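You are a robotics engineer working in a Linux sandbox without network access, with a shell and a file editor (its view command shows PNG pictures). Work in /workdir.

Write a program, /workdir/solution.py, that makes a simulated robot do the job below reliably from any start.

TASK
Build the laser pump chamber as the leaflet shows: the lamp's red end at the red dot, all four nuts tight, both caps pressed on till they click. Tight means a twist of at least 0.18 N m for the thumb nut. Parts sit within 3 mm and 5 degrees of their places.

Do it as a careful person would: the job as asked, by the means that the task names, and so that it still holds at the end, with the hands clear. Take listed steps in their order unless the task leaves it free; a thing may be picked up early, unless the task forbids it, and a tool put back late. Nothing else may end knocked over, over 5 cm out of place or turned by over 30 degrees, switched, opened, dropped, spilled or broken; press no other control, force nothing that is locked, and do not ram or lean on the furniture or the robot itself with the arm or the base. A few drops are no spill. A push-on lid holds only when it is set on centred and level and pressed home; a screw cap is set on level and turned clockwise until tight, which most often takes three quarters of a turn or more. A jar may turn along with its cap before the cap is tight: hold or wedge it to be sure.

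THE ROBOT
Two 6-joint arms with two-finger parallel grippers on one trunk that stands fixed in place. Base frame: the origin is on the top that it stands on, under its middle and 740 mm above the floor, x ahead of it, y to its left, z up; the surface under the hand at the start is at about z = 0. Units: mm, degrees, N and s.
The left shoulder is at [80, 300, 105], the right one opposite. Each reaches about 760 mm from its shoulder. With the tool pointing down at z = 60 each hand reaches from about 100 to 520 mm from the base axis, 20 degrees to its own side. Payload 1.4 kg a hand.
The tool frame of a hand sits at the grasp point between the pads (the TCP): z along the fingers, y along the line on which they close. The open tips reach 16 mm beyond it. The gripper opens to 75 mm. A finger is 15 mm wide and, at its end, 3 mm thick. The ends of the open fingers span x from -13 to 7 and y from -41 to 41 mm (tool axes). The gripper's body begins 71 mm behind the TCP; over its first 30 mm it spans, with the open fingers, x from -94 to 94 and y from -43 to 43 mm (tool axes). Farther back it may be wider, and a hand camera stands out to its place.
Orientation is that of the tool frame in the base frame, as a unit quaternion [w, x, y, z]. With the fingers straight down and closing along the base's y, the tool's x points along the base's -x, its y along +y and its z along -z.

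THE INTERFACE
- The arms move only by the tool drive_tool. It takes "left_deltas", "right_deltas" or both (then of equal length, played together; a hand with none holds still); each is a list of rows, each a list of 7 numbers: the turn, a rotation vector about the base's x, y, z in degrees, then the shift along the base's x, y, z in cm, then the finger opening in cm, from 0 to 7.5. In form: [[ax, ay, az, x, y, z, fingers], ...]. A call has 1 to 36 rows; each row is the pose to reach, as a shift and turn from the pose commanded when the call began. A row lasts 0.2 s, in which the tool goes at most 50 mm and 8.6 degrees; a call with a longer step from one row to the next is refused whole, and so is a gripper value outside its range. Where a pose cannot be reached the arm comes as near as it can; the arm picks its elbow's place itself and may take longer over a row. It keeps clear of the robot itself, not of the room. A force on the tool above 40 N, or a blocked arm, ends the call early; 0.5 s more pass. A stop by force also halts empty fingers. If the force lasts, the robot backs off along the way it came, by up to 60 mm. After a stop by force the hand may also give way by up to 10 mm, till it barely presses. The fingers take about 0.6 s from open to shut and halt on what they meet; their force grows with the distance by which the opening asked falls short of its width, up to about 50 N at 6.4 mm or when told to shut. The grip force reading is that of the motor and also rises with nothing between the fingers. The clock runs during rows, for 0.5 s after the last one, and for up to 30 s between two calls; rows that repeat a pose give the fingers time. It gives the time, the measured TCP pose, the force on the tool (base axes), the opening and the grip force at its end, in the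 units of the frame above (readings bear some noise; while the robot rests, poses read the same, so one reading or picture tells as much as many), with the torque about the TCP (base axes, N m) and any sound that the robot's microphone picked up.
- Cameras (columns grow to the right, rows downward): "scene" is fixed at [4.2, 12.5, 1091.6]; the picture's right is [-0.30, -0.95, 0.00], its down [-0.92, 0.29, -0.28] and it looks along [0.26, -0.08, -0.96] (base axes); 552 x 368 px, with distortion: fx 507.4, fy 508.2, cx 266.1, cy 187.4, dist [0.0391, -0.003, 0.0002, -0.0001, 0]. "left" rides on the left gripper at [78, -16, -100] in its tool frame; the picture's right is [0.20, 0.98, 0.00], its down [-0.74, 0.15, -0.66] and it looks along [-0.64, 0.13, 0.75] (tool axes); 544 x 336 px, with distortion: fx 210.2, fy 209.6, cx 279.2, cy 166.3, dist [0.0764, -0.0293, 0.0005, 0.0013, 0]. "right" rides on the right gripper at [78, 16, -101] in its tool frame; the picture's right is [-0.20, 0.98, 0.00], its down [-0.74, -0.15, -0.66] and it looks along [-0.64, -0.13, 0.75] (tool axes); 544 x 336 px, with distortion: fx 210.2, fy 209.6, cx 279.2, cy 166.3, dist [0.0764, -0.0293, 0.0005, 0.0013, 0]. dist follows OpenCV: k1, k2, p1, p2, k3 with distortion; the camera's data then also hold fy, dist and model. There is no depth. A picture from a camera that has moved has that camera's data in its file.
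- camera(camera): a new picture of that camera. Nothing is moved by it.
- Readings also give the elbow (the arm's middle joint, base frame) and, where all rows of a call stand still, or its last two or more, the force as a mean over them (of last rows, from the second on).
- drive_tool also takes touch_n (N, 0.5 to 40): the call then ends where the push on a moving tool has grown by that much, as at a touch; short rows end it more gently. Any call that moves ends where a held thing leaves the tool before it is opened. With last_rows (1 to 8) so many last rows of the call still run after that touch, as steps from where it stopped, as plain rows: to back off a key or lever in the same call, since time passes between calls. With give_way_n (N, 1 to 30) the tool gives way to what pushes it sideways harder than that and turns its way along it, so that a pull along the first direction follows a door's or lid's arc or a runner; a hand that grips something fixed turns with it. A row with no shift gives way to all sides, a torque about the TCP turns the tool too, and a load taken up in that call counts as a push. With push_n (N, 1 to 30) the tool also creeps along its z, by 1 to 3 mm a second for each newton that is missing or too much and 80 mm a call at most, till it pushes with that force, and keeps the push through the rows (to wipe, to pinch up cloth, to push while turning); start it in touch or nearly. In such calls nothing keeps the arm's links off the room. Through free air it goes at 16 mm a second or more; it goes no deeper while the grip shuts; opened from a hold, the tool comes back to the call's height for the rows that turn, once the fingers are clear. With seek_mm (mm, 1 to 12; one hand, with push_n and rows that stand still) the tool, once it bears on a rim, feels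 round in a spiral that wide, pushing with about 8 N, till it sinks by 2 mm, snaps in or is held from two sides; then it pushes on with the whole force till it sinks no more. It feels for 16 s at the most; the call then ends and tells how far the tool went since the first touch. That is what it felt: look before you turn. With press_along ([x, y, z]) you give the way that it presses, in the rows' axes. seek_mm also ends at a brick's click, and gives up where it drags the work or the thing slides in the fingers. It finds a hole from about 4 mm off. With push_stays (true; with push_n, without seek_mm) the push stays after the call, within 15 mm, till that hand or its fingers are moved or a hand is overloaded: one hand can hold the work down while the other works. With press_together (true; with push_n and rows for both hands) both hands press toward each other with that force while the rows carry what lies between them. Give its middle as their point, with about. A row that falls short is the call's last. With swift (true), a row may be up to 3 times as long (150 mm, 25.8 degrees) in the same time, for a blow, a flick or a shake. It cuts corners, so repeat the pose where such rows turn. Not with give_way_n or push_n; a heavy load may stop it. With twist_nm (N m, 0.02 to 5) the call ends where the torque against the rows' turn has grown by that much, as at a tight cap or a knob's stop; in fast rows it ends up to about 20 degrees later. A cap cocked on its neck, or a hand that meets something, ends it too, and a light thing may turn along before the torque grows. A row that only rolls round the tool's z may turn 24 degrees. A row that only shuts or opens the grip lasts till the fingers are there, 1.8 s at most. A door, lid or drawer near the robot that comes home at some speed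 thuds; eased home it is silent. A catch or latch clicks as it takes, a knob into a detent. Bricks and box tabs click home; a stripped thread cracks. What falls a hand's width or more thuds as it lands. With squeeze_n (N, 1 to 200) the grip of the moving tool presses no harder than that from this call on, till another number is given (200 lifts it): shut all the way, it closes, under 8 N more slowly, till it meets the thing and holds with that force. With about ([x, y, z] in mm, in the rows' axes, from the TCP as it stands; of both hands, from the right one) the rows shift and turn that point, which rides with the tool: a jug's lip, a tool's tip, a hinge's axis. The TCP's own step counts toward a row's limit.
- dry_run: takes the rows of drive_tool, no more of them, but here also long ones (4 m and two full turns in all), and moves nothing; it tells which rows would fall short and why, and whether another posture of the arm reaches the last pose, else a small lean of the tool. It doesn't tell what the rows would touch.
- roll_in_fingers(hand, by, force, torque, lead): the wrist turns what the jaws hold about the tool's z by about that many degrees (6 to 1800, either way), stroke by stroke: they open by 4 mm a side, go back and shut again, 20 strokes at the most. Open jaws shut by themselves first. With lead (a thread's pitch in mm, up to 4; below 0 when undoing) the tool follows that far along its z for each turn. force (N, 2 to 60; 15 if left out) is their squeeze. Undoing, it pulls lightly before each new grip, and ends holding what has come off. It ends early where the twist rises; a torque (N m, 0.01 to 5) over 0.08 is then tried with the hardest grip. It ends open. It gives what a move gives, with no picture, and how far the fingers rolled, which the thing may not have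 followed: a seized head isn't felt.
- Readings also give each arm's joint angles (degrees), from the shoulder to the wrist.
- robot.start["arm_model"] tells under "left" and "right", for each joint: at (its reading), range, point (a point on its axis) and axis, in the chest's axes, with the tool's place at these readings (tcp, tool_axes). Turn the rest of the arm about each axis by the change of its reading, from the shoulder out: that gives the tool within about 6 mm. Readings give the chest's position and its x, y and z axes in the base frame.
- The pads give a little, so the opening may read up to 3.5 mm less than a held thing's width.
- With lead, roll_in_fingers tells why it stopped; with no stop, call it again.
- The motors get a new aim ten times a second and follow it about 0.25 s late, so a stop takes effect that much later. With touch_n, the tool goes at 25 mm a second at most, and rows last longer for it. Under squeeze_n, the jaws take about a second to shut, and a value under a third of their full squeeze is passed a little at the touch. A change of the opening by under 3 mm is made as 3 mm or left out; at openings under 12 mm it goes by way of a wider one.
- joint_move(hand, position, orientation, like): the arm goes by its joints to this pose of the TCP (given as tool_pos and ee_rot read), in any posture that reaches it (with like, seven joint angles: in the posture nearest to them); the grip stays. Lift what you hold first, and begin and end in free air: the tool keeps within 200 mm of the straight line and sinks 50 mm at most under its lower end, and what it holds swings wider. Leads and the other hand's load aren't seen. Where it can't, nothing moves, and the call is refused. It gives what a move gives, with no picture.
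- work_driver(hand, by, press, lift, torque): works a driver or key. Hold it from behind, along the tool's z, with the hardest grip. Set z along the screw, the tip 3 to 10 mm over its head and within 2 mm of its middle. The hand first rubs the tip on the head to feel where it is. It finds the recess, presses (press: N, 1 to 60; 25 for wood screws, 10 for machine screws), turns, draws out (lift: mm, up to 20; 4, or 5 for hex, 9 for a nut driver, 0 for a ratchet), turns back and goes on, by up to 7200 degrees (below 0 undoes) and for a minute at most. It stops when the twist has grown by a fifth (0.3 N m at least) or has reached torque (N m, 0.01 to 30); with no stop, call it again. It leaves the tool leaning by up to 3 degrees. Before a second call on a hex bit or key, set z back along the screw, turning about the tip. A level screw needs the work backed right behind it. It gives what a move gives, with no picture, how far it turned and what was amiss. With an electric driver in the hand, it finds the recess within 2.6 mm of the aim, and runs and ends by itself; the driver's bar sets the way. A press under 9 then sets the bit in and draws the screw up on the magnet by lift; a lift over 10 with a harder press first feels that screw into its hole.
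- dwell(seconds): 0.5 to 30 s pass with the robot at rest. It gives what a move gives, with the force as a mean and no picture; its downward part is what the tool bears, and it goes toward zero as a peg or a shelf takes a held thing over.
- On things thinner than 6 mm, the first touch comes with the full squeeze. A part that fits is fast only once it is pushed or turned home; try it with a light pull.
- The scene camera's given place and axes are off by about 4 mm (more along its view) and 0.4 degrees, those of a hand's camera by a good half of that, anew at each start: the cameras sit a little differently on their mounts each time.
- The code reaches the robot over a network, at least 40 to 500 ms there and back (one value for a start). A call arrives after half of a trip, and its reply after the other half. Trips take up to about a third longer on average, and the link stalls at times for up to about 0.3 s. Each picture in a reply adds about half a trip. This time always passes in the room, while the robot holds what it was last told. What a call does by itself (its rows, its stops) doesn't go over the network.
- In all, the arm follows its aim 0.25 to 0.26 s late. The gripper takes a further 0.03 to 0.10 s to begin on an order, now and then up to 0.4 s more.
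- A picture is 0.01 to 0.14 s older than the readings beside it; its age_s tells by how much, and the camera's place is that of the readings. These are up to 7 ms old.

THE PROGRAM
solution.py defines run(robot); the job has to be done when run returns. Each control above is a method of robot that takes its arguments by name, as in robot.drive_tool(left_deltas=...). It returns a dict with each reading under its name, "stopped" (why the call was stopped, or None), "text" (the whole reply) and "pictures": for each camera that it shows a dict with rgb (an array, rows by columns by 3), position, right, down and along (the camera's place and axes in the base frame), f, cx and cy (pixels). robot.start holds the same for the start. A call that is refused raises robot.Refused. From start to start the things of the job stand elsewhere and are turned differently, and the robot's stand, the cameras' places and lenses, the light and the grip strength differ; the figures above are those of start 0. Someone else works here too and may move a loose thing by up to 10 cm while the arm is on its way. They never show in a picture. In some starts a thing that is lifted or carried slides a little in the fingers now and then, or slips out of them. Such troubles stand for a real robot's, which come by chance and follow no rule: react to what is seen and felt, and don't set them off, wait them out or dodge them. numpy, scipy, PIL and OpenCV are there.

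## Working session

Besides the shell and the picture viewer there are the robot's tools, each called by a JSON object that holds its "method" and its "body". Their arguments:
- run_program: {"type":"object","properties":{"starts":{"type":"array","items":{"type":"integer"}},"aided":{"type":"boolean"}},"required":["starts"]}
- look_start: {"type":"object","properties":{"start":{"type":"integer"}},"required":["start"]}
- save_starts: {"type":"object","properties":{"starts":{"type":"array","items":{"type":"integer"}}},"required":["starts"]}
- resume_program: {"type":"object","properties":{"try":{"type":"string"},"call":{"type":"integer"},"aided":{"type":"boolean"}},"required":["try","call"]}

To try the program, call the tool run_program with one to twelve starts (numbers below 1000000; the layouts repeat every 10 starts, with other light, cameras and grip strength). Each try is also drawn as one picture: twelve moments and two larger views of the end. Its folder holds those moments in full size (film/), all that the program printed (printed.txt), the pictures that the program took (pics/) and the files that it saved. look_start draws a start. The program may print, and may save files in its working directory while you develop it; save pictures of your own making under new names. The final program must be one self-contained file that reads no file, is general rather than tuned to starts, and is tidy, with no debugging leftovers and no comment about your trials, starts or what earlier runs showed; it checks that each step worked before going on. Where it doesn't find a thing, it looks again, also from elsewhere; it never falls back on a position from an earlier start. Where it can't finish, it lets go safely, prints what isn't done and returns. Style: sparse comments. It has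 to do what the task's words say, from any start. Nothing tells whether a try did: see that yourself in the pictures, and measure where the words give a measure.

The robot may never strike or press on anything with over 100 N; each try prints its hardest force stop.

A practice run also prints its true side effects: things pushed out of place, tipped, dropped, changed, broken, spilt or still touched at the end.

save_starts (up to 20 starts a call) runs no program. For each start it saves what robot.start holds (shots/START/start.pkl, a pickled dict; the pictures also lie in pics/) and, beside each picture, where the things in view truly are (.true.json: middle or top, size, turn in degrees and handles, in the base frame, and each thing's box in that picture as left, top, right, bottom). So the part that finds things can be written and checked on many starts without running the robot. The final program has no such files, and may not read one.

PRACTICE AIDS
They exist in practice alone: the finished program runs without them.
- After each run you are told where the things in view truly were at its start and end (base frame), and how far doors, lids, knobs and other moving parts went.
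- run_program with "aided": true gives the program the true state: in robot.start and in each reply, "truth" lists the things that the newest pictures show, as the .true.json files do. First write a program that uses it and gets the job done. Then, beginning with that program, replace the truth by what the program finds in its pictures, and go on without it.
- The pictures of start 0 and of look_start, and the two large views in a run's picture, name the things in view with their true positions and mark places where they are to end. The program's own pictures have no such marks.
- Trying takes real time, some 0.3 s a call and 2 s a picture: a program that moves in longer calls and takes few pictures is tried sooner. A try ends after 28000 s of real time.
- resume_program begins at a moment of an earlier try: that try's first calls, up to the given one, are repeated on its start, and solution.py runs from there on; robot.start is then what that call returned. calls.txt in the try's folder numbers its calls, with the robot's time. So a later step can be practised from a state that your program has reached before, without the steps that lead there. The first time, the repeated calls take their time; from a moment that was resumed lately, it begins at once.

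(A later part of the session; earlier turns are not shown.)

```bash
cd /workdir && cat dev/p2_vis.py dev/p3_kin.py
```

```text
# ---------------------------------------------------------------- pictures

CELL = 3
GRID = np.mgrid[110:600:CELL, -500:460:CELL, 0:1].transpose(3, 1, 2, 0)[0].astype(float)


class View:
    """One picture of a hand camera. Frames given to its methods are in the camera's axes."""

    def __init__(self, picture):
        self.image = picture['rgb'].astype(np.float32)
        self.focal = np.array([picture['f'], picture.get('fy', picture['f'])])
        self.centre = np.array([picture['cx'], picture['cy']])
        self.dist = np.array(picture.get('dist', np.zeros(5)), float)
        self.free = np.zeros(self.image.shape[:2], bool)
        self.free[3:-3, 3:-3] = True
        self.pose = self.colours = None

    def classify(self, grey):
        """Sorts the pixels by colour, given how a grey as bright as the table looks."""
        f = np.log(cv2.GaussianBlur(self.image, (0, 0), 0.8) + 4) - grey
        light, a, b = f.mean(2), f[..., 0] - f[..., 1], f[..., 2] - f[..., 1]
        plain = np.hypot(a, b) < 0.13
        self.colours = {
            'white': plain & (light > 0.55), 'grey': plain & (a > -0.07) & (light > -0.2),
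            'black': (light < -0.42) & (a > -0.1) & (a < 0.15) & (b > -0.15),
            'gold': (a > -0.05) & (a < 0.2 - 0.25 * b) & (b < -0.42), 'orange': (a > 0.2 - 0.25 * b) & (b < -0.45),
            'red': (a > 0.55) & (b > -0.4), 'pink': (a > 0.12) & (b > 0.08),
            'blue': (a < -0.3) & (b > 0.42), 'green': (a < -0.32) & (b < -0.14)}

    def blobs(self, colour, z):
        _, _, stats, middles = cv2.connectedComponentsWithStats((self.colours[colour] & self.free).astype(np.uint8))
        middles = middles[1:][stats[1:, 4] > 50]
        return self.on_level(middles, z) if len(middles) else []

    def from_above(self, layer, z):
        """A layer of the picture laid onto the table's grid at height z; 0.4 where nothing is seen."""
        points = apply(inv(self.pose), GRID + z * UP).astype(np.float32)
        pixels = self.project(points).astype(np.float32)
        pixels[(points[..., 2] < 30) | ((points * points).sum(2) > 430 ** 2)] = -9
        return cv2.remap(np.where(self.free, layer, 0.4).astype(np.float32), pixels, None, cv2.INTER_LINEAR,
                         borderValue=0.4)

    def search(self, kind, lie, count):
        """The likeliest places for a part that lies on the table like the frame lie."""
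        if (self.colours[kind.patches[0][0]] & self.free).sum() < 40:
            return []
        boxes = [apply(lie, box) for _, box in kind.patches]
        maps = [np.minimum(*(self.from_above(self.colours[colour], z) for z in (box[:, 2].min(), box[:, 2].max())))
                for (colour, _), box in zip(kind.patches, boxes)]
        cells = np.argwhere(cv2.blur(maps[0], (2, 2)) > 0.7)
        if len(cells) < 4:
            return []
        half = int(np.linalg.norm(np.vstack(boxes)[:, :2], axis=1).max() / CELL) + 5
        window = tuple(slice(max(lo - 2 * half, 0), hi + 2 * half) for lo, hi in zip(cells.min(0), cells.max(0)))
        grid = GRID[window]
        yaws = np.arange(0, 360 / (len(kind.spins) if abs(lie[2, 2]) > 0.9 else 1), 15 if half < 13 else 6)
        scores = np.zeros((len(yaws),) + grid.shape[:2], np.float32)
        for score, yaw in zip(scores, yaws):
            for layer, box in zip(maps, boxes):
                inner = np.zeros((2 * half + 1,) * 2, np.uint8)
                hull = cv2.convexHull((8 * (apply(at(0, 0, 0, yaw), box)[:, 1::-1] / CELL + half)).astype(np.int32))
                cv2.fillConvexPoly(inner, hull, 1, shift=3)
                band = cv2.dilate(inner, None, iterations=3) - cv2.dilate(inner, None)
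                score += cv2.filter2D(layer[window], -1, inner / inner.sum() - band / band.sum()) / len(maps)
        found, best = [], scores.max(0)
        while len(found) < count and best.max() > 0.35:
            i, j = np.unravel_index(best.argmax(), best.shape)
            found.append(at(*grid[i, j], yaws[scores[:, i, j].argmax()]) @ lie)
            best[np.linalg.norm(grid - grid[i, j], axis=2) < 18] = 0
        return found

    def filling(self, kind, m):
        """The share of the part's patches that is in view, and the share of that in the right colour."""
        seen, right = [], []
        for colour, box in kind.patches:
            points = apply(m, cloud([box], 4))
            pixels = self.project(points)
            free = self.lookup(self.free, pixels) & (points[:, 2] > 15)
            seen.append(free.mean())
            right.append((self.lookup(self.colours[colour], pixels) & free).mean())
        return min(seen[0], np.mean(seen)), min(right[0] / (seen[0] + 1e-6), sum(right) / (sum(seen) + 1e-6))

    def hide(self, shape, m):
        self.free &= ~self.silhouette([points for _, points in shape.solids], m, 2)

    def project(self, points):
        z = np.maximum(points[..., 2], 1e-3)
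        x, y = points[..., 0] / z, points[..., 1] / z
        r = np.minimum(x * x + y * y, 2.6)
        k1, k2, p1, p2, k3 = self.dist
        g = 1 + r * (k1 + r * (k2 + r * k3))
        return np.stack([x * g + 2 * p1 * x * y + p2 * (r + 2 * x * x),
                         y * g + p1 * (r + 2 * y * y) + 2 * p2 * x * y], -1) * self.focal + self.centre

    def on_level(self, pixels, z):
        """Where the rays through these pixels meet a level plane, in the world."""
        k = np.array([[self.focal[0], 0, self.centre[0]], [0, self.focal[1], self.centre[1]], [0, 0, 1]])
        flat = cv2.undistortPoints(np.array(pixels, float).reshape(-1, 1, 2), k, self.dist).reshape(-1, 2)
        rays = np.c_[flat, np.ones(len(flat))] @ self.pose[:3, :3].T
        return self.pose[:3, 3] + rays * ((z - self.pose[2, 3]) / np.minimum(rays[:, 2:], -1e-3))

    def lookup(self, layer, pixels):
        h, w = self.free.shape
        i = np.clip(pixels.round(), 0, [w - 1, h - 1]).astype(int)
        return layer[i[..., 1], i[..., 0]]

    def silhouette(self, pieces, m, grow=0):
        mask = np.zeros(self.free.shape, np.uint8)
        for points in pieces:
            points = apply(m, points)
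            if points[:, 2].max() > 10:
                points[:, 2] = np.maximum(points[:, 2], 10)
                hull = cv2.convexHull((8 * self.project(points).clip(-3000, 3000)).astype(np.int32))
                cv2.fillConvexPoly(mask, hull, 1, shift=3)
        return (cv2.dilate(mask, np.ones((2 * grow + 1,) * 2, np.uint8)) if grow else mask) > 0

    def outline(self, shape, m, others=()):
        """The shape's visible edge points, their pixels and their normals in the picture."""
        points, tangents = shape.edges(inv(m)[:3, 3])
        seen = apply(m, points)
        pixels = self.project(seen)
        step = self.project(apply(m, points + 0.2 * tangents)) - pixels
        ok = self.lookup(self.free, pixels) & (seen[:, 2] > 15)
        ok &= np.linalg.norm(step, axis=1) * seen[:, 2] > 0.05 * self.focal[0]
        for other, pose in others:
            back = inv(pose)
            ok[ok] = ~other.hides(back[:3, 3], apply(back, seen[ok]), -0.1)
        step = unit(step[ok])
        return points[ok], pixels[ok], np.c_[-step[:, 1], step[:, 0]]

    def snap(self, pixels, normals, reach):
        """Distance along each normal to the likeliest image edge, and a weight for it."""
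        k = np.arange(-reach - 1.5, reach + 1.6, 0.5)
        grid = pixels[:, None] + normals[:, None] * k[:, None]
        along = np.c_[normals[:, 1], -normals[:, 0]][:, None]
        line = sum(cv2.remap(self.image, (grid + a * along).astype(np.float32), None, cv2.INTER_CUBIC,
                             borderMode=cv2.BORDER_REPLICATE) for a in (-1.2, 0, 1.2)) / 3
        slope = np.linalg.norm(line[:, 3:-1] + line[:, 4:] - line[:, :-4] - line[:, 1:-3], axis=2) / 2
        before, mid, after, k = slope[:, :-2], slope[:, 1:-1], slope[:, 2:], k[3:-3]
        score = ((mid >= before) & (mid > after)) * mid / (mid + 25) * np.exp(-0.5 * (k / (0.7 * reach)) ** 2)
        rows, i = np.arange(len(pixels)), score.argmax(1)
        a, b, c = before[rows, i], mid[rows, i], after[rows, i]
        found = score.max(1) > 0
        return found * (k[i] + 0.25 * (a - c) / np.minimum(a - 2 * b + c, -1e-6)), found * b * b / (b * b + 144)

    def fit(self, items, sigma, reaches=(5, 3, 2, 2), start=None):
        """Finds the parameters x, near zero by sigma, that lay the models' edges on the picture's.

        items(x) gives (shape, frame, fitted) for each model; those not fitted only hide others.
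        Returns x and the share of the edge points that match.
        """
        sigma = np.array(sigma, float)
        x = np.zeros(len(sigma)) if start is None else np.array(start, float)
        share = 0.0
        for reach in reaches:
            now = items(x)
            varied = [items(x + d) for d in 0.01 * np.eye(len(x))]
            rows = []
            for i, (shape, m, fitted) in enumerate(now):
                if fitted:
                    points, pixels, normals = self.outline(shape, m, [o[:2] for o in now[:i] + now[i + 1:]])
                    if len(points):
                        moved = np.array([self.project(apply(v[i][1], points)) - pixels for v in varied])
                        rows.append((100 * (moved * normals).sum(2).T, *self.snap(pixels, normals, reach)))
            if sum(len(r[0]) for r in rows) < 12:
                return x, 0.0
            jac, error, weight = (np.concatenate(a) for a in zip(*rows))
            step = np.zeros(len(x))
            for scale in np.geomspace(reach / 2, max(0.45, reach / 5), 5):
                w = weight / (1 + ((error - jac @ step) / scale) ** 2) ** 2 / 0.36
                step = np.linalg.solve(jac.T @ (jac * w[:, None]) + np.diag(sigma ** -2),
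                                       jac.T @ (w * error) - x / sigma ** 2)
            x = x + step
            share = float((weight * np.exp(-0.5 * ((error - jac @ step) / 0.7) ** 2)).mean())
        return x, share


# ---------------------------------------------------------------- kinematics

class Chain:
    """An arm's kinematics, with the errors of its readings as learnt from sightings of the base."""

    # Joint offsets, sag of joints 2 to 5 under gravity, a turn of the camera, a shift and turn of the whole arm.
    TYPICAL = np.array([0, -0.5, -0.45, 0.3, 0, 0, -0.5, -0.3, -0.45, -0.2, 0, -0.1, 0, 0, 0, 0.3, 0])
    SPREAD = np.array([0.4, 0.5, 0.3, 2.5, 2, 2, 0.15, 0.12, 0.2, 0.2, 0.15, 0.15, 0.1, 6, 6, 0.8, 1])
    PLAY = np.array([0.13, 0.08, 0.04, 0.06, 0.07, 0.05])

    def __init__(self, start, side):
        model = start['arm_model'][side]
        ranges = np.array(model['range'], float)
        self.joints = np.flatnonzero(ranges[:, 1] > ranges[:, 0])
        self.low, self.high = ranges[self.joints].T
        self.home = np.array(model['at'], float)[self.joints]
        chest = frame(np.array(start['chest axes']).T, start['chest position'])
        self.points = apply(chest, model['point'])[self.joints]
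        self.axes = unit(np.array(model['axis'])[self.joints] @ chest[:3, :3].T)
        self.tool = chest @ frame(Rotation.from_matrix(np.array(model['tool_axes']).T).as_matrix(), model['tcp'])
        self.screws = np.zeros((6, 4, 4))
        for screw, axis, point in zip(self.screws, self.axes, self.points):
            screw[:3, :3], screw[:3, 3] = np.cross(np.eye(3), axis), np.cross(point, axis)
        self.errors = self.TYPICAL.copy()
        self.sightings = []

    def nominal(self, q):
        """Tool frames as the motors tell them, and their Jacobians, for rows of joint angles."""
        m = np.tile(np.eye(4), (len(q), 1, 1))
        axes, points = [], []
        for screw, axis, point, a in zip(self.screws, self.axes, self.points, np.radians(q - self.home).T):
            axes.append(m[:, :3, :3] @ axis)
            points.append(m[:, :3, :3] @ point + m[:, :3, 3])
            a = a[:, None, None]
            m = m @ (np.eye(4) + np.sin(a) * screw + (1 - np.cos(a)) * (screw @ screw))
        m = m @ self.tool
        axes = np.array(axes)
        return m, np.dstack([np.radians(np.cross(axes, m[:, :3, 3] - points)), axes]).transpose(1, 2, 0)

    def actual(self, q, errors=None):
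        errors = self.errors if errors is None else errors
        q = np.vstack([self.home, q])
        sag = self.nominal(q)[1][:, 2] / 4 * np.r_[0, errors[6:10], 0]
        m, jac = self.nominal(q + errors[:6] + sag)
        m[:, :3, 3] += self.tool[:3, 3] - m[0, :3, 3]
        return at(*errors[13:]) @ m[1:] @ frame(turn(errors[10:13])), jac[1:]

    def solve(self, goals, forward=None, start=None, firmness=4.0, margin=2.5):
        """Joint angles for these tool frames, and by how much each is missed.

        With little firmness the tool leans where a joint would pass its limit.
        """
        goals, forward = np.array(goals), forward or self.actual
        q = np.tile(self.home if start is None else start, (len(goals), 1))
        weight = np.r_[1, 1, 1, [firmness] * 3]
        for _ in range(25):
            m, jac = forward(q)
            miss = offset(m, goals)
            jac = jac * weight[:, None]
            over = q - np.clip(q, self.low + margin, self.high - margin)
            normal = jac.transpose(0, 2, 1) @ jac + np.eye(6) * (0.01 + 2000 * (over != 0))[:, None]
            pull = jac.transpose(0, 2, 1) @ (miss * weight)[..., None] - 2000 * over[..., None]
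            step = np.linalg.solve(normal, pull)[..., 0]
            q = q + step * 25 / np.maximum(25, np.abs(step).max(1, keepdims=True))
            if np.abs(step).max() < 0.003:
                break
        return q, np.abs(offset(forward(q)[0], goals)).max(1)

    def learn(self, q, seen, base, slack=1e-3):
        """Refits the errors to the base as seen in the tool frame; the newest sighting counts most.

        With slack, the base's own place is fitted too. Returns that place.
        """
        self.sightings.append((q, seen))
        qs, poses = (np.array(a) for a in zip(*self.sightings))
        weight = np.tile([1.5, 1.5, 1.5, 3, 3, 4], (len(qs), 1))
        weight[:-1] *= min(1, math.sqrt(8 / len(qs)))
        weight[-1] *= 1 if slack > 1 else 2.5
        spread = np.r_[self.SPREAD, slack, slack, slack]

        def residuals(x):
            place = nudge(base, [x[-3], x[-2], 0, 0, 0, x[-1]])
            miss = offset(self.actual(qs, x[:-3])[0] @ poses, place) * weight
            return np.r_[miss.ravel(), (x - np.r_[self.TYPICAL, 0, 0, 0]) / spread]
        x = least_squares(residuals, np.r_[self.errors, 0, 0, 0], x_scale=spread, max_nfev=8).x
        self.errors = x[:-3]
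        return nudge(base, [x[-3], x[-2], 0, 0, 0, x[-1]])
```

```bash
cd /workdir && cat dev/p4_arm.py dev/p5_world.py
```

```text
# ---------------------------------------------------------------- arms

class Retry(Exception):
    """A step went wrong in a way that another go may mend."""


class Arm(Chain):
    """Moves one hand. Poses are where the tool truly is, as far as that has been learnt."""

    def __init__(self, robot, side):
        super().__init__(robot.start, side)
        self.robot, self.side = robot, side
        self.sign = 1 if side == 'left' else -1
        self.q = self.home.copy()
        self.opening = 75.0
        self.kind = self.held = self.grey = None
        self.take(robot.start)
        self.aim = self.read
        picture = robot.start['pictures'][side]
        axes = Rotation.from_matrix(np.array([picture['right'], picture['down'], picture['along']]).T)
        self.mount = inv(self.read) @ frame(axes.as_matrix(), picture['position'])

    def take(self, reply):
        w, x, y, z = reply[self.side + '_ee_rot']
        self.read = frame(Rotation.from_quat([x, y, z, w]).as_matrix(), reply[self.side + '_tool_pos'])
        rough = np.array(reply[self.side + '_joint angles'])[self.joints]
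        motors = self.solve([self.read], self.nominal, rough, margin=-20)[0][0]
        self.q = np.clip(self.q, motors - self.PLAY, motors + self.PLAY)
        self.gap = reply[self.side + '_finger_gap']
        self.force = np.array(reply[self.side + '_contact_force'])
        self.stopped, self.text = reply['stopped'], reply['text']
        self.short = 'out of reach' in self.text
        if self.stopped or self.short:
            self.aim = self.read

    @property
    def pose(self):
        return self.actual([self.q])[0][0]

    def play(self, path, speed=30, **options):
        """Drives through rows of joint angles at about speed mm a row."""
        path = np.vstack([self.q, path])
        frames = self.nominal(path)[0]
        steps = offset(frames[:-1], frames[1:])
        cost = np.maximum(np.linalg.norm(steps[:, :3], axis=1) / speed, np.linalg.norm(steps[:, 3:], axis=1) / 6)
        done = np.r_[0, np.cumsum(cost + 1e-6)]
        n = math.ceil(done[-1] * 1.25)
        t = np.arange(1, n + 1) / n
        t = done[-1] * (t - 0.24 * np.sin(2 * math.pi * t) / (2 * math.pi))
        rows = np.array([np.interp(t, done, joint) for joint in path.T]).T
        for i in range(0, n, 30):
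            self.drive(rows[i:i + 30], **options)
            if self.stopped or self.short:
                break

    def drive(self, path, in_touch=False, **options):
        """One call. In free air each call makes up for the lag of the last; in touch that would pile up force."""
        lead = self.PLAY * np.tanh(np.diff(np.vstack([self.q, path]), axis=0) / 0.05)
        frames = self.nominal(path + lead)[0]
        deltas = list(offset(self.aim if in_touch else self.read, frames))
        self.send(deltas + deltas[-1:], **options)
        self.q, self.aim = path[-1] - 2 * lead[-1], frames[-1]
        self.take(self.reply)

    def rows(self, deltas):
        return {self.side + '_deltas': [[*map(float, d[3:]), *map(float, d[:3] / 10), self.opening / 10] for d in deltas]}

    def send(self, deltas, **options):
        self.reply = self.robot.drive_tool(**self.rows(deltas), **options)

    def reaches(self, poses):
        """Whether the arm gets through these poses without meeting the robot itself."""
        stops = self.solve(poses, firmness=1)[0]
        path = np.vstack([np.linspace(self.q, stops[0], 8)[1:], stops[1:]])
        return 'meet' not in self.robot.dry_run(**self.rows(offset(self.read, self.nominal(path)[0])))['text']

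    def line(self, goal, speed=20, **options):
        """Goes straight to a pose; the tool leans if it has to."""
        start = self.pose
        step = offset(start, goal)
        n = 1 + int(norm(step) / 15)
        self.play(self.near([nudge(start, step * (i + 1) / n) for i in range(n)]), speed, **options)

    def near(self, poses):
        return self.solve(poses, start=self.q, firmness=2, margin=1.5)[0]

    def rub(self, pose, width, sink, rows=35, veer=0.2, heading=0.0):
        """Sweeps to and fro through a pose, in ever other directions, while sinking."""
        t = np.arange(1, rows + 1)
        sweep = width * np.sin(t * math.pi / 3.5)
        shifts = np.c_[sweep * np.cos(heading + veer * t), sweep * np.sin(heading + veer * t), -sink * t / rows]
        self.drive(self.near([at(*shift) @ pose for shift in shifts]), in_touch=True)

    def settle(self, goal, within=0.5, tries=4):
        for _ in range(tries):
            miss = offset(self.pose, goal)
            if norm(miss[:2]) < within and abs(miss[2]) < 2 * within and norm(miss[3:]) < 1.2 * within:
                break
            self.line(goal)

    def press(self, force, rows=3, **options):
        """Pushes straight down."""
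        down = self.read[:3, :3] @ self.pose[:3, :3].T @ -UP
        self.send([np.zeros(6)] * rows, push_n=force, press_along=down.tolist(), **options)
        self.take(self.reply)

    def grip(self, opening, **options):
        self.opening = float(min(opening, 75))
        self.send([np.zeros(6)] * 3, **options)
        self.take(self.reply)

    def look(self):
        view = View(self.robot.camera(camera=self.side)['pictures'][self.side])
        view.q, view.gap = self.q, self.gap
        if self.grey is not None:
            self.prepare(view)
        return view

    def prepare(self, view):
        view.pose = self.actual([view.q])[0][0] @ self.mount
        view.free &= ~view.silhouette(hand_solids(view.gap), inv(self.mount), 3)
        view.classify(self.grey)

    def find_mount(self, views):
        """Fits the camera's place on the hand to the fingers, which stand out in the mean of the pictures."""
        view = copy.copy(views[0])
        view.image = np.mean([v.image for v in views], 0)
        fingers = finger_edges(75)
        starts = [(0, 0, 0)] + list(itertools.product((-2.5, 2.5), repeat=3))
        x, share = max((view.fit(lambda x: [(fingers, inv(nudge(self.mount, x)), True)], [2.5] * 3 + [0.15] * 3,
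                                 (10, 6, 4, 3, 2, 2), [*s, 0, 0, 0]) for s in starts), key=lambda r: r[1])
        if share > 0.6:
            self.mount = nudge(self.mount, x)


# ---------------------------------------------------------------- the table

class Seat:
    """A place in the assembly, in the base's frame; found is where its part was last seen."""

    def __init__(self, kind, x, y, z, name=''):
        self.kind, self.local, self.found = kind, at(x, y, z), None
        self.name = f'{name} {kind.name}'.strip()


class Table:
    """Where the base, the loose parts and the obstacles are."""

    def __init__(self):
        self.base, self.floating = None, True
        self.leaflet = 520.0
        self.sightings = []  # (quality, kind, pose)
        self.rests = []
        self.random = np.random.default_rng(0)
        sides = (('right', -54), ('left', 54))
        self.seats = [Seat(SADDLE, 0, y, 0, side) for side, y in sides]
        self.seats += [Seat(FLAT, 0, 0, 0), Seat(ROD, 13, 0, 23.5), Seat(LAMP, -13, 0, 23.5), Seat(ARCH, 0, 0, 10)]
        self.seats += [Seat(CLAMP, 0, y, 24, side) for side, y in sides] + [Seat(COVER, 0, 0, 42)]
        self.seats += [Seat(NUT, x, y, 50, f"{'far' if x > 0 else 'near'} {'left' if y > 0 else 'right'}") for x, y in STUDS]
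        self.seats += [Seat(kind, *SPOTS[colour]) for colour, kind in CAPS.items()]

    def assembly(self, base=None):
        base = self.base if base is None else base
        return [(BASE, base)] + [(s.kind.shape, base @ s.found) for s in self.seats if s.found is not None]

    def loose(self):
        """The best sightings that fit together, no more of a kind than are still to be built in."""
        chosen = []
        for _, kind, pose in sorted(self.sightings, key=lambda s: -s[0]):
            wanted = sum(s.kind is kind and s.found is None for s in self.seats)
            if sum(k is kind for k, _ in chosen) < wanted and not any(overlap(kind, pose, *c) for c in chosen):
                chosen.append((kind, pose))
        return chosen

    def forget(self, kind, pose):
        self.sightings = [s for s in self.sightings if not overlap(kind, pose, *s[1:])]

    def find_base(self, arm, view):
        """Finds the base from scratch by its blue and its orange disc."""
        fits = []
        for blue, orange in itertools.product(view.blobs('blue', PLATE), view.blobs('orange', PLATE)):
            d = blue - orange
            if abs(norm(d) - 214) < 30 and d[1] > 0:
                guess = at(*(blue + orange) / 2, math.degrees(math.atan2(-d[0], d[1]))) @ at(-30, 0)
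                x, share = self.best_fit(view, lambda x: [(BASE, inv(view.pose) @ nudge(guess, x), True)],
                                         np.array([6, 6, 6, 3.5, 3.5, 3]), 40, (12, 8, 5, 3, 2, 2))
                fits.append((share, nudge(guess, x)))
        share, seen = max(fits, key=lambda f: f[0], default=(0, None))
        if share > 0.5:
            if self.base is None:
                self.base = at(*seen[:2, 3], PLATE, yaw_of(seen))
            self.learn(arm, view, seen)
        return share > 0.5

    def best_fit(self, view, items, sigma, tries, reaches=(6, 4, 3, 2), enough=0.68):
        best = (np.zeros(len(sigma)), 0.0)
        for i in range(tries):
            start = self.random.normal(size=len(sigma)) * sigma * 0.6 * (i > 0)
            best = max(best, view.fit(items, sigma, reaches, start), key=lambda r: r[1])
            if best[1] > enough:
                break
        return view.fit(items, sigma, (2,), best[0])

    def learn(self, arm, view, seen):
        in_tool = arm.mount @ inv(view.pose) @ seen
        self.base = arm.learn(view.q, in_tool, self.base, 100 if self.floating else 1e-3)
        tool = arm.actual([view.q])[0][0]
        view.pose = tool @ arm.mount
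        return tool @ in_tool

    def sight_base(self, arm, view, slack=1.0, extra=()):
        """Improves the arm's model from the base, if that is in view. Returns the base as seen."""
        hiding = [(shape, inv(view.pose) @ m, False) for shape, m in extra]
        if arm.kind:
            hiding.append((arm.kind.shape, inv(arm.mount) @ arm.held, False))

        def items(x):
            return [(s, inv(view.pose) @ m, s is BASE) for s, m in self.assembly(nudge(self.base, x))] + hiding
        now = items(np.zeros(6))
        if len(view.outline(BASE, now[0][1], [o[:2] for o in now[1:]])[0]) < 70 or norm(now[0][1][:3, 3]) > 300:
            return None
        x, share = self.best_fit(view, items, slack * np.array([2, 2, 2, 0.6, 0.6, 0.5]), 5, enough=0.6)
        note('base', share, x)
        return self.learn(arm, view, nudge(self.base, x)) if share > 0.45 else None

    def find_leaflet(self, views):
        feet = []
        for view in views:
            white = view.from_above(view.colours['grey'] | view.colours['white'], 0)
            rows = np.flatnonzero(((white > 0.7).sum(1) * CELL > 130) & (GRID[:, 0, 0] > self.base[0, 3] + 130))
            feet += list(GRID[rows[:1], 0, 0])
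        if feet:
            self.leaflet = float(np.percentile(feet, 25))

    def scan(self, view, kinds=None):
        """Takes up the loose parts that a picture shows, and drops the sightings that it belies."""
        view = copy.copy(view)
        camera = inv(view.pose)
        view.free = view.free & ~view.silhouette([corners((self.leaflet, -330, 0), (800, 290, 0))], camera)
        for shape, m in self.assembly():
            view.hide(shape, camera @ m)
        found = []
        for kind in kinds or dict.fromkeys(s.kind for s in self.seats if s.found is None):
            for guess in view.search(kind, at(0, 0, 20 if kind.axis == 1 else 0), 6 if kind is NUT else 3):
                x, share = view.fit(lambda x: [(kind.shape, camera @ nudge(guess, x), True)],
                                    [5, 5, 1.5, 0.3, 0.3, 6], (6, 4, 3, 2))
                pose = nudge(guess, x)
                quality = share * np.prod(view.filling(kind, camera @ pose))
                if quality > 0.27:
                    found.append((quality * min(1, 270 / norm(pose[:3, 3] - view.pose[:3, 3])), kind, pose))
        fresh = []
        for quality, kind, pose in sorted(found, key=lambda f: -f[0] * len(f[1].points) ** 0.15):
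            if view.filling(kind, camera @ pose)[0] > 0.4:
                fresh.append((quality, kind, pose))
                view.hide(kind.shape, camera @ pose)
        for sighting in self.sightings:
            seen, right = view.filling(sighting[1], camera @ sighting[2])
            if seen < 0.6 or right > 0.3 or norm(sighting[2][:3, 3] - view.pose[:3, 3]) > 350:
                fresh.append(sighting)
        self.sightings = fresh

    def heights(self, without=None, floor=0.0):
        """A map of what stands on the table, in millimetre cells."""
        x, y = np.ogrid[0:800, -600:600]
        top = np.where((y > -330) & (y < 290), np.maximum(floor, 1.3 * (x - self.leaflet)), floor).astype(np.float32)
        things = [(k.shape, m) for k, m in self.loose() if without is None or not overlap(k, m, *without)]
        for shape, m in self.assembly() + things:
            for _, points in shape.solids:
                points = apply(m, points)
                lo, hi = np.clip([points[:, :2].min(0), points[:, :2].max(0) + 2] + MAP_ORIGIN, 0, top.shape).astype(int)
                patch = np.zeros(hi - lo, np.float32)
                hull = cv2.convexHull((8 * (points[:, :2] + MAP_ORIGIN - lo)[:, ::-1]).astype(np.int32))
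                if patch.size:
                    cv2.fillConvexPoly(patch, hull, points[:, 2].max(), shift=3)
                    np.maximum(top[lo[0]:hi[0], lo[1]:hi[1]], patch, out=top[lo[0]:hi[0], lo[1]:hi[1]])
        return top


MAP_ORIGIN = np.array([0, 600])


def overlap(kind_a, a, kind_b, b):
    def covers(kind, m, other):
        return (np.abs(apply(inv(m), other[:3, 3])[:2]) < np.abs(kind.points[:, :2]).max(0) + 4).all()
    return covers(kind_a, a, b) or covers(kind_b, b, a)


def widened(heights, by):
    return cv2.dilate(heights, cv2.getStructuringElement(cv2.MORPH_ELLIPSE, (2 * by + 1,) * 2))


def headroom(heights, poses, points):
    """How far the lowest of the points stands over the map, for each of the poses."""
    world = points @ poses[:, :3, :3].transpose(0, 2, 1) + poses[:, None, :3, 3]
    cells = np.clip((world[..., :2] + MAP_ORIGIN).round(), 0, np.array(heights.shape) - 1).astype(int)
    return (world[..., 2] - heights[cells[..., 0], cells[..., 1]]).min(1)
```

```bash
cd /workdir && cat dev/p6_job.py; cat dev/devrun.py; cat sol.sh; cat dev/lab.py dev/z.py rp.sh
```

```text
# ---------------------------------------------------------------- the job

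SURVEY = [(385, 280, 118, 0, 3), (225, 260, 140, 0, -3), (225, 130, 135, 0, 0), (335, 54, 115, 0, 3),
          (335, 40, 114, 40, 0), (335, 70, 115, -90, 8), (345, 0, 115, -45, 12), (420, 60, 125, -20, 12), (430, 220, 130, 0, 15)]
PARK = (330, 340, 125, 0, 0)
LEANS = (0, 5, 10, 15, 20, 25, 30, -8, -16)
Plan = collections.namedtuple('Plan', 'cost arm kind pose width take put')


def station(arm, x, y, z, yaw, pitch):
    return tool_pose(x, arm.sign * y, z, arm.sign * yaw, pitch)


class Job:
    def __init__(self, robot):
        self.robot = robot
        self.table = Table()
        self.arms = [Arm(robot, 'right'), Arm(robot, 'left')]

    def survey(self):
        table = self.table
        seen = []
        for arm in self.arms:
            views = []
            for place in SURVEY:
                arm.line(station(arm, *place), 35)
                views.append(arm.look())
            arm.line(station(arm, *PARK), 35)
            arm.find_mount(views)
            arm.grey = np.log(np.median(views[1].image) + 4)
            for view in views:
                arm.prepare(view)
            views = views[3:] + views[:3]
            table.floating = table.base is None
            if not any(table.find_base(arm, view) for view in views[:3]):
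                raise Retry('the base was not found')
            for view in views[1:]:
                arm.prepare(view)
                table.sight_base(arm, view, 1.5)
            table.floating = False

            def colour(box, m):
                return np.log(4 + np.median(np.vstack(
                    [v.image[v.free & v.silhouette([box], inv(v.pose) @ m)] for v in views]), 0))
            plate = colour(corners((-25, -95, 0), (25, 95, 0)), table.base)
            arm.grey = plate - plate.mean() + colour(corners((150, -420, 0), (510, 370, 0)), np.eye(4)).mean()
            for view in views:
                arm.prepare(view)
            seen += views
        table.find_leaflet(seen)
        for view in seen:
            table.scan(view)
        note('world', table.base[:3, 3], table.leaflet, [(k.name, m[:3, 3].round().tolist(), round(yaw_of(m))) for k, m in table.loose()])

    # ------------------------------------------------------------ moving about

    def travel(self, arm, goal, opening=None):
        """Goes to a pose by the lowest way that clears everything."""
        self.make_way(arm)
        self.go(arm, goal, opening)

    def make_way(self, arm):
        for other in self.arms:
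            if other is not arm and other.sign * other.pose[1, 3] < 300:
                self.park(other)

    def park(self, arm):
        self.go(arm, station(arm, *PARK))

    def go(self, arm, goal, opening=None):
        end = arm.solve([goal], firmness=1)[0][0]
        points = hand_points(round(max(arm.gap, opening or 0)))
        if arm.kind:
            points = np.vstack([points, apply(arm.held, arm.kind.points)])
        heights = widened(self.table.heights(floor=28), 11)
        step = offset(arm.pose, goal)
        qs = np.linspace(arm.q, end, 3 + int(norm(step[:3]) / 12 + np.abs(end - arm.q).max() / 5))
        ground = arm.actual(qs)[0]
        lifts = np.zeros(len(qs))
        apart = np.abs(np.subtract.outer(*[np.arange(len(qs))] * 2))
        for _ in range(5):
            path = arm.solve([raised(m, z) for m, z in zip(ground, lifts)], start=end, firmness=0.5)[0]
            short = 9 - headroom(heights, arm.actual(path)[0], points)
            if short.max() < 1:
                break
            lifts = np.maximum(lifts, (lifts + short - 7 * np.maximum(apart - 2, 0)).max(1))
        rise = arm.solve([raised(ground[0], z) for z in np.linspace(0, lifts[0], 4)[1:]], start=arm.q, firmness=0.5)[0]
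        fall = arm.solve([raised(ground[-1], z) for z in np.linspace(lifts[-1], 0, 4)[1:]], start=end, firmness=0.5)[0]
        arm.opening = float(opening or arm.opening)
        arm.play(np.vstack([rise, path, fall]), 32)
        miss = offset(arm.pose, arm.actual([end])[0][0])
        note('arrived', miss, arm.force)
        if arm.stopped or norm(miss) > 12:
            raise Retry(f'the {arm.side} arm was held up on its way')

    # ------------------------------------------------------------ planning

    def maps(self, without=None):
        heights = self.table.heights(without)
        return [widened(heights, by) for by in (1, 2, 4, 7)]

    def costs(self, arm, tools, rise, gap, maps):
        """What speaks against each tool pose: joints near their limits, or little room for the hand."""
        body = (tools @ [-22, 0, -70, 1])[:, :2]
        cost = np.maximum(0, 135 - np.linalg.norm(body - arm.points[0, :2], axis=1)) / 6
        for poses in (tools, raised(tools, rise)):
            q, miss = arm.solve(poses)
            margin = np.minimum(q - arm.low, arm.high - q).min(1)
            cost += np.where(miss > 0.2, np.inf, 0.7 * np.maximum(0, 8 - margin) + np.abs(q[:, 5]) / 150)
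        for heights, price in zip(maps, (np.inf, 5, 2, 1)):
            open_ = np.flatnonzero(np.isfinite(cost))
            cost[open_] += np.where(headroom(heights, tools[open_], hand_points(gap)) < 1.5, price, 0)
        return cost

    def plans(self, kind, pose, goal):
        """The ways to take a part from pose to goal."""
        maps = self.maps((kind, pose))
        for arm, (index, (point, yaw, width)) in itertools.product(self.arms, enumerate(kind.grips)):
            leans = [(lean, flip) for lean in LEANS for flip in ((0, 180) if len(kind.spins) == 1 or point[0] else (0,))]
            grasps = np.array([at(*point) @ tool_pose(0, 0, 5.5 * abs(math.sin(math.radians(lean))), yaw + flip, lean)
                               @ at(0, 0, -16) for lean, flip in leans])
            total = np.array([0.15 * abs(lean) + 0.3 * index for lean, _ in leans])
            choice = []
            for place, rise, gap in ((pose, 30, width + 16), (goal, kind.entry + 7, width + 9)):
                tools = place @ np.array(kind.spins) @ grasps[:, None]
                cost = self.costs(arm, tools.reshape(-1, 4, 4), rise, gap, maps).reshape(len(grasps), -1)
                if kind is NUT and place is goal:
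                    cost = np.max([np.roll(cost, i, 1) for i in range(6)], 0)
                total += cost.min(1) + abs(place[1, 3] - 300 * arm.sign) / 200
                choice.append(tools[np.arange(len(tools)), cost.argmin(1)])
            for i in np.flatnonzero(np.isfinite(total)):
                yield Plan(total[i], arm, kind, pose, width, choice[0][i], choice[1][i])

    def choose(self, plans):
        for plan in sorted(plans, key=lambda p: p.cost)[:30]:
            self.make_way(plan.arm)
            if plan.arm.reaches([raised(plan.take, 38), plan.take, raised(plan.take, 38)]):
                note('plan', plan.kind.name, plan.cost, plan.arm.side, 180 - tilt(plan.take), (inv(plan.pose) @ plan.take)[:3, 3], yaw_of(plan.take), yaw_of(plan.put))
                return plan
        return None

    # ------------------------------------------------------------ picking and placing

    def refit(self, view, kind, pose, sigma, others=(), tries=4):
        """Fits a part near where it is thought to be. Returns its pose and how well the picture agrees."""
        camera = inv(view.pose)
        hiding = [(shape, camera @ m, False) for shape, m in others]
        x, share = self.table.best_fit(view, lambda x: [(kind.shape, camera @ nudge(pose, x), True)] + hiding,
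                                       np.array(sigma, float), tries)
        seen, right = view.filling(kind, camera @ nudge(pose, x))
        note('refit', kind.name, share, seen, right, x)
        shot(view, [(kind.shape, camera @ nudge(pose, x), True)] + hiding)
        return nudge(pose, x), share if right > 0.2 or seen < 0.15 or share > 0.6 else 0

    def pick(self, arm, kind, pose, width, tool):
        table = self.table
        grasp = inv(pose) @ tool
        self.travel(arm, raised(tool, 38), min(75, width + 30))
        view = arm.look()
        table.sight_base(arm, view)
        found, share = self.refit(view, kind, pose, [4, 4, 1.5, 0.4, 0.4, 3], table.assembly())
        if share < 0.4:
            table.forget(kind, pose)
            table.scan(view)
            raise Retry(f'the {kind.name} is not where it was')
        pose = kind.align(found, pose)
        arm.opening = float(width + 16)
        arm.line(raised(pose @ grasp, 24))
        arm.line(raised(pose @ grasp, 1), touch_n=12)
        note('down', offset(arm.pose, pose @ grasp), arm.stopped, arm.force)
        view = arm.look()
        found, share = self.refit(view, kind, pose, [1.5, 1.5, 1, 0.3, 0.3, 1], table.assembly())
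        if share < 0.35:
            table.forget(kind, pose)
            raise Retry(f'the {kind.name} is not between the fingers')
        pose = kind.align(found, pose)
        arm.settle(pose @ grasp, 0.8, 2)
        note('settled', offset(arm.pose, pose @ grasp), arm.stopped, arm.force)
        arm.grip(0, squeeze_n=kind.squeeze)
        note('gripped', arm.gap, arm.reply[arm.side + '_grip_force'], arm.stopped, arm.force)
        table.forget(kind, pose)
        arm.kind, arm.held = kind, inv(arm.pose) @ pose
        arm.held = nudge(arm.held, offset(arm.held, inv(grasp)) * [0, 1, 0, 1, 0, 1])
        arm.line(raised(arm.pose, 28))
        self.check_hold(arm, arm.look())

    def check_hold(self, arm, view):
        kind, camera = arm.kind, inv(arm.mount)
        x, share = self.table.best_fit(view, lambda x: [(kind.shape, camera @ nudge(arm.held, x), True)],
                                       np.array([1, 0.5, 0.7, 0.6, 1.5, 0.6]), 4)
        note('hold', kind.name, share, x, view.filling(kind, camera @ nudge(arm.held, x)), arm.gap)
        shot(view, [(kind.shape, camera @ nudge(arm.held, x), True)])
        arm.held = nudge(arm.held, x)

    def lower(self, arm, goal, catches, depth=0.0):
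        """Lets the held part down till it is depth over its seat, and rubs it in where it catches."""
        def height():
            return arm.pose[2, 3] - goal[2, 3]
        rubs = 0
        for level in (*catches, depth):
            if height() > level - 2.5:
                arm.line(raised(goal, level - 5), 10, in_touch=True, touch_n=12)
                note('down', level, offset(arm.pose, goal), arm.force, bool(arm.stopped))
            while height() > max(level - 3.5, depth + 2.2):
                if rubs == 6:
                    return False
                arm.rub(raised(goal, height() + 1.5), 4 + rubs / 2, 7, heading=rubs)
                note('rub', level, offset(arm.pose, goal), arm.force, bool(arm.stopped))
                rubs += 1
        arm.rub(raised(goal, depth - 1), 2.5, 3, 14, 0.3)
        note('home', offset(arm.pose, goal), arm.force)
        return True

    def tighten(self, arm, goal):
        """Runs a nut down, stroke by stroke, till it is tight."""
        nut, grasp = goal @ arm.held, inv(arm.held)
        tools = np.array([nut @ at(0, 0, 2, a) @ grasp for a in range(150, -151, -10)])
        blocked = np.flatnonzero(np.isinf(self.costs(arm, tools, 3, 35, self.maps())))
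        first, last = max(blocked[blocked < 15], default=-1) + 1, min(blocked[blocked > 15], default=31)
        first = max(first, last - 16)
        note('range', first, last)
        arm.play(arm.near(raised(tools[15:last], 1)), in_touch=True, twist_nm=0.25)
        for i in range(30):
            note('stroke', offset(arm.pose, goal), arm.force, arm.reply[arm.side + '_moment'], arm.gap, arm.stopped)
            if i % 4 == 0:
                arm.look()
            if arm.stopped:
                break
            arm.grip(35)
            arm.play(arm.near(tools[first:last])[::-1])
            arm.grip(0, squeeze_n=15)
            arm.play(arm.near(tools[first:last]), in_touch=True, twist_nm=0.25)

    def place(self, arm, seat, tool):
        table, kind = self.table, seat.kind
        local = kind.align(seat.local, inv(table.base) @ tool @ arm.held)
        base = table.base
        self.travel(arm, raised(base @ local @ inv(arm.held), kind.entry + 10))
        view = arm.look()
        self.check_hold(arm, view)
        seen = table.sight_base(arm, view)
        base = base if seen is None else seen
        goal = base @ local @ inv(arm.held)
        arm.settle(raised(goal, kind.entry + 3.5), 0.7, 3)
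        note('hover', offset(arm.pose, goal))
        if kind is NUT:
            self.lower(arm, goal, kind.catches, 4.5)
            arm.look()
            self.tighten(arm, goal)
        elif kind.axis == 2:
            self.lower(arm, goal, kind.catches, 6)
            arm.look()
            arm.press(25, 10)
            note('press', offset(arm.pose, goal), arm.force, arm.stopped, arm.text[-300:])
            arm.look()
        else:
            self.lower(arm, goal, kind.catches)
        pose = arm.pose @ arm.held
        arm.line(arm.pose, in_touch=True)
        arm.grip(arm.gap + 9, squeeze_n=200)
        arm.kind = None
        note('open', offset(arm.pose, goal), arm.stopped, arm.force)
        arm.line(raised(arm.pose, kind.entry + 16))
        arm.grip(75)
        view = arm.look()
        seen = table.sight_base(arm, view, extra=[(kind.shape, pose)])
        base = base if seen is None else seen
        found, share = self.refit(view, kind, base @ local, [1.5, 1.5, 2, 1, 1, 1], table.assembly(base))
        seat.found = inv(base) @ found
        note('placed', seat.name, share, offset(local, seat.found))

    def install(self, seat):
        table = self.table
        for _ in range(3):
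            try:
                plan = self.choose([plan for kind, pose in table.loose() if kind is seat.kind
                                    for plan in self.plans(kind, pose, table.base @ seat.local)])
                self.pick(plan.arm, seat.kind, plan.pose, plan.width, plan.take)
                self.place(plan.arm, seat, plan.put)
                return
            except Retry as trouble:
                print(f'{seat.name}: {trouble}')

    def work(self):
        if self.table.base is None:
            self.survey()
        for seat in self.table.seats:
            if seat.found is None:
                checkpoint(self)
                self.install(seat)
        for arm in self.arms:
            self.park(arm)


def run(robot):
    Job(robot).work()
"""dev wrapper: loads the pieces, logs every call for offline replay"""
import sys,glob,pickle,time,os,traceback,numpy as np,cv2
sys.path.insert(0,'/workdir/dev');sys.path.insert(0,'/workdir')
import types
MOD=sys.modules['job']=types.ModuleType('job');G=MOD.__dict__;N=[0];N0=[0];SAVE=[None]
np.set_printoptions(suppress=True,linewidth=220,precision=2)
def fmt(a):
    if isinstance(a,(float,np.floating)):return f'{a:.2f}'
    if isinstance(a,np.ndarray):return '['+' '.join(f'{x:.1f}' for x in a.ravel())+']'
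    if isinstance(a,tuple):return '('+' '.join(fmt(x) for x in a)+')'
    return str(a)
LOG=[]
def note(*a):LOG.append(f'#{N[0]} '+' '.join(fmt(x) for x in a))
def draw(v,items,sc=2):
    im=cv2.resize(v.image.clip(0,255).astype(np.uint8),None,fx=sc,fy=sc,interpolation=cv2.INTER_CUBIC)
    for i,(sh,m,f) in enumerate(items):
        if f:
            p,px,n=v.outline(sh,m,[o[:2] for o in items[:i]+items[i+1:]])
            if len(p)==0:continue
            e,w=v.snap(px,n,2)
            for a,ee,ww in zip(px,e,w):
                c=(0,255,0) if ww>.4 and abs(ee)<.6 else (255,0,0) if ww>.4 else (0,120,255)
                cv2.circle(im,tuple(int(t) for t in ((a+.5)*sc-.5).round()),1,c,-1)
    return im[::-1,::-1,::-1]
SHOT=[None]
def shot(v,items):
    if SHOT[0]:cv2.imwrite(f'{SHOT[0]}/{N[0]:04d}_{len(LOG)}.jpg',draw(v,items))
class P(pickle.Pickler):
    def persistent_id(s,o):
        if isinstance(o,G['Kind']):return o.name
        if isinstance(o,(Rec,Replay)):return 'robot'
def checkpoint(job):
    note('CHECKPOINT')
    if SAVE[0]:P(open(f'{SAVE[0]}/state_{N[0]}.pkl','wb')).dump(job)
def restore(path,robot):
    kinds={k.name:k for k in list(G.values())+list(G['CAPS'].values()) if isinstance(k,G['Kind'])};kinds['robot']=robot
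    u=type('U',(pickle.Unpickler,),{'persistent_load':lambda s,n:kinds[n]})(open(path,'rb'))
    N[0]=N0[0]=int(path.split('_')[-1][:-4]);job=u.load()
    if 'patch' in G:G['patch'](job)
    return job
def go(robot,state):
    if state:restore(state,robot).work()
    else:G['run'](robot)
G.update(checkpoint=checkpoint,note=note,shot=shot,print=lambda *a:(note('PRINT',*a),print(*a)))
def load(extra=None):
    for f in sorted(glob.glob('/workdir/dev/p[0-9]_*.py'))+([extra] if extra else []):exec(compile(open(f).read(),f,'exec'),G)
class Rec:
    def __init__(s,r):
        s.r=r;s.start=r.start;s.Refused=r.Refused;s.f=open('log.pkl','wb');pickle.dump(dict(r.start),s.f)
    def __getattr__(s,name):
        def call(**k):
            N[0]+=1
            try:o=getattr(s.r,name)(**k)
            except s.Refused as e:pickle.dump((name,k,str(e)),s.f);note('REFUSED',e);raise
            pickle.dump((name,k,dict(o)),s.f);s.f.flush();return o
        return call
def read(d):
    f=open(d+'/log.pkl','rb');st=pickle.load(f);L=[]
    try:
        while 1:L.append(pickle.load(f))
    except EOFError:pass
    return st,L
class End(BaseException):pass
class Replay:
    class Refused(Exception):pass
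    def __init__(s,d,upto=1e9):s.start,s.L=read(d);s.upto=upto
    def __getattr__(s,name):
        def call(**k):
            i=N[0]-N0[0]
            if i>=len(s.L) or N[0]>=s.upto or s.L[i][0]!=name:raise End()
            o=s.L[i][2];N[0]+=1
            if isinstance(o,str):raise s.Refused(o)
            return o
        return call
def main(robot,extra=None,state=None):
    load(extra);t=time.process_time();SAVE[0]='.'
    if state:state=glob.glob('/workdir/runs/%s*/state_%d.pkl'%state)[0];open('from.txt','w').write(state)
    try:go(Rec(robot),state)
    except Exception:note(traceback.format_exc());print(traceback.format_exc()[-600:])
    finally:note('cpu',time.process_time()-t);open('notes.txt','w').write('\n'.join(LOG)+'\n')
if __name__=='__main__':
    load();os.system('rm -rf /tmp/shots;mkdir -p /tmp/shots');SHOT[0]='/tmp/shots'
    d=sys.argv[1];state=open(d+'/from.txt').read() if os.path.exists(d+'/from.txt') else None
    R=Replay(d,int(sys.argv[2]) if len(sys.argv)>2 else 1e9)
    if len(sys.argv)>3:
        n0=int(state.split('_')[-1][:-4]) if state else 0
        c=[n for n in sorted(int(f.split('_')[-1][:-4]) for f in glob.glob(d+'/state_*.pkl')) if n<int(sys.argv[3])]
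        if c:state=f'{d}/state_{c[-1]}.pkl';R.L=R.L[c[-1]-n0:]
    try:go(R,state)
    except End:pass
    finally:open('/tmp/notes.txt','w').write('\n'.join(LOG)+'\n')
#!/bin/bash
# sol.sh [run call [extra]] : write the dev stub
cd /workdir
echo "import sys;sys.path.insert(0,'/workdir/dev')
import devrun" > solution.py
if [ -z "$1" ]; then echo "def run(robot):devrun.main(robot)" >> solution.py
else echo "def run(robot):devrun.main(robot,${3:-None},('$1',$2))" >> solution.py; fi
import sys,glob,pickle,time
sys.path.insert(0,'/workdir/dev');sys.path.insert(0,'/workdir')
for f in sorted(glob.glob('/workdir/dev/p[0-9]_*.py')):exec(compile(open(f).read(),f,'exec'))
from mont import mont
np.set_printoptions(suppress=True,linewidth=200,precision=2)
S=[0,1,2,3,4,5,6,17,18,19]
def tool(r,side):q=r[side+'_ee_rot'];return frame(Rotation.from_quat([*q[1:],q[0]]).as_matrix(),r[side+'_tool_pos'])
def cam(p):return frame(Rotation.from_matrix(np.array([p['right'],p['down'],p['along']]).T).as_matrix(),p['position'])
def draw(v,items,sc=2,col=(255,255,0)):
    im=cv2.resize(v.image.clip(0,255).astype(np.uint8),None,fx=sc,fy=sc,interpolation=cv2.INTER_CUBIC)
    for i,(sh,m,f) in enumerate(items):
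        if f:
            p,px,n=v.outline(sh,m,[o[:2] for o in items[:i]+items[i+1:]])
            if len(p)==0:continue
            e,w=v.snap(px,n,2)
            for a,ee,ww in zip(px,e,w):
                c=(0,255,0) if ww>.4 and abs(ee)<.6 else (255,0,0) if ww>.4 else (0,120,255)
                cv2.circle(im,tuple(int(t) for t in ((a+.5)*sc-.5).round()),0 if sc<3 else 1,c,-1)
    return im[...,::-1]
import sys,os;sys.path.insert(0,'/workdir/dev')
import devrun,numpy as np,cv2,glob
# z.py run scale x0 y0 x1 y1 call...   (flipped picture coordinates)
d=glob.glob('runs/'+sys.argv[1]+'*')[0];st,L=devrun.read(d)
n0=int(open(d+'/from.txt').read().split('_')[-1][:-4]) if os.path.exists(d+'/from.txt') else 0
sc=float(sys.argv[2]);x0,y0,x1,y1=map(int,sys.argv[3:7]);ims=[]
for i in map(int,sys.argv[7:]):
    p=list(L[i-1-n0][2]['pictures'].values())[0]
    ims.append(cv2.resize(p['rgb'][::-1,::-1,::-1][y0:y1,x0:x1],None,fx=sc,fy=sc,interpolation=cv2.INTER_CUBIC))
    if os.environ.get('T'):print(i,[(t['name'],t['centre'],t['yaw'],t['tilt'],t['foot_top_z']) for t in L[i-1-n0][2].get('truth',[]) if os.environ['T'] in t['name']])
k=max(1,int(1400/ims[0].shape[1]));ims+=[ims[0]*0]*(-len(ims)%k if len(ims)>k else 0)
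cv2.imwrite('v/a.png',np.vstack([np.hstack(ims[i:i+k]) for i in range(0,len(ims),k)]))
#!/bin/bash
# rp.sh run from to [cols scale] : replay and show shots between calls
export OMP_NUM_THREADS=1; python3 dev/devrun.py $(ls -d runs/$1* | head -1) $3 $2 >/dev/null 2>/tmp/err.txt
F=$(ls /tmp/shots/* | awk -F'[/_]' -v a=$2 -v b=$3 '$4+0>=a && $4+0<=b'); echo $F | wc -w; tail -3 /tmp/err.txt
python3 mont.py v/a.png ${4:-3} ${5:-0.5} 0 $F
```

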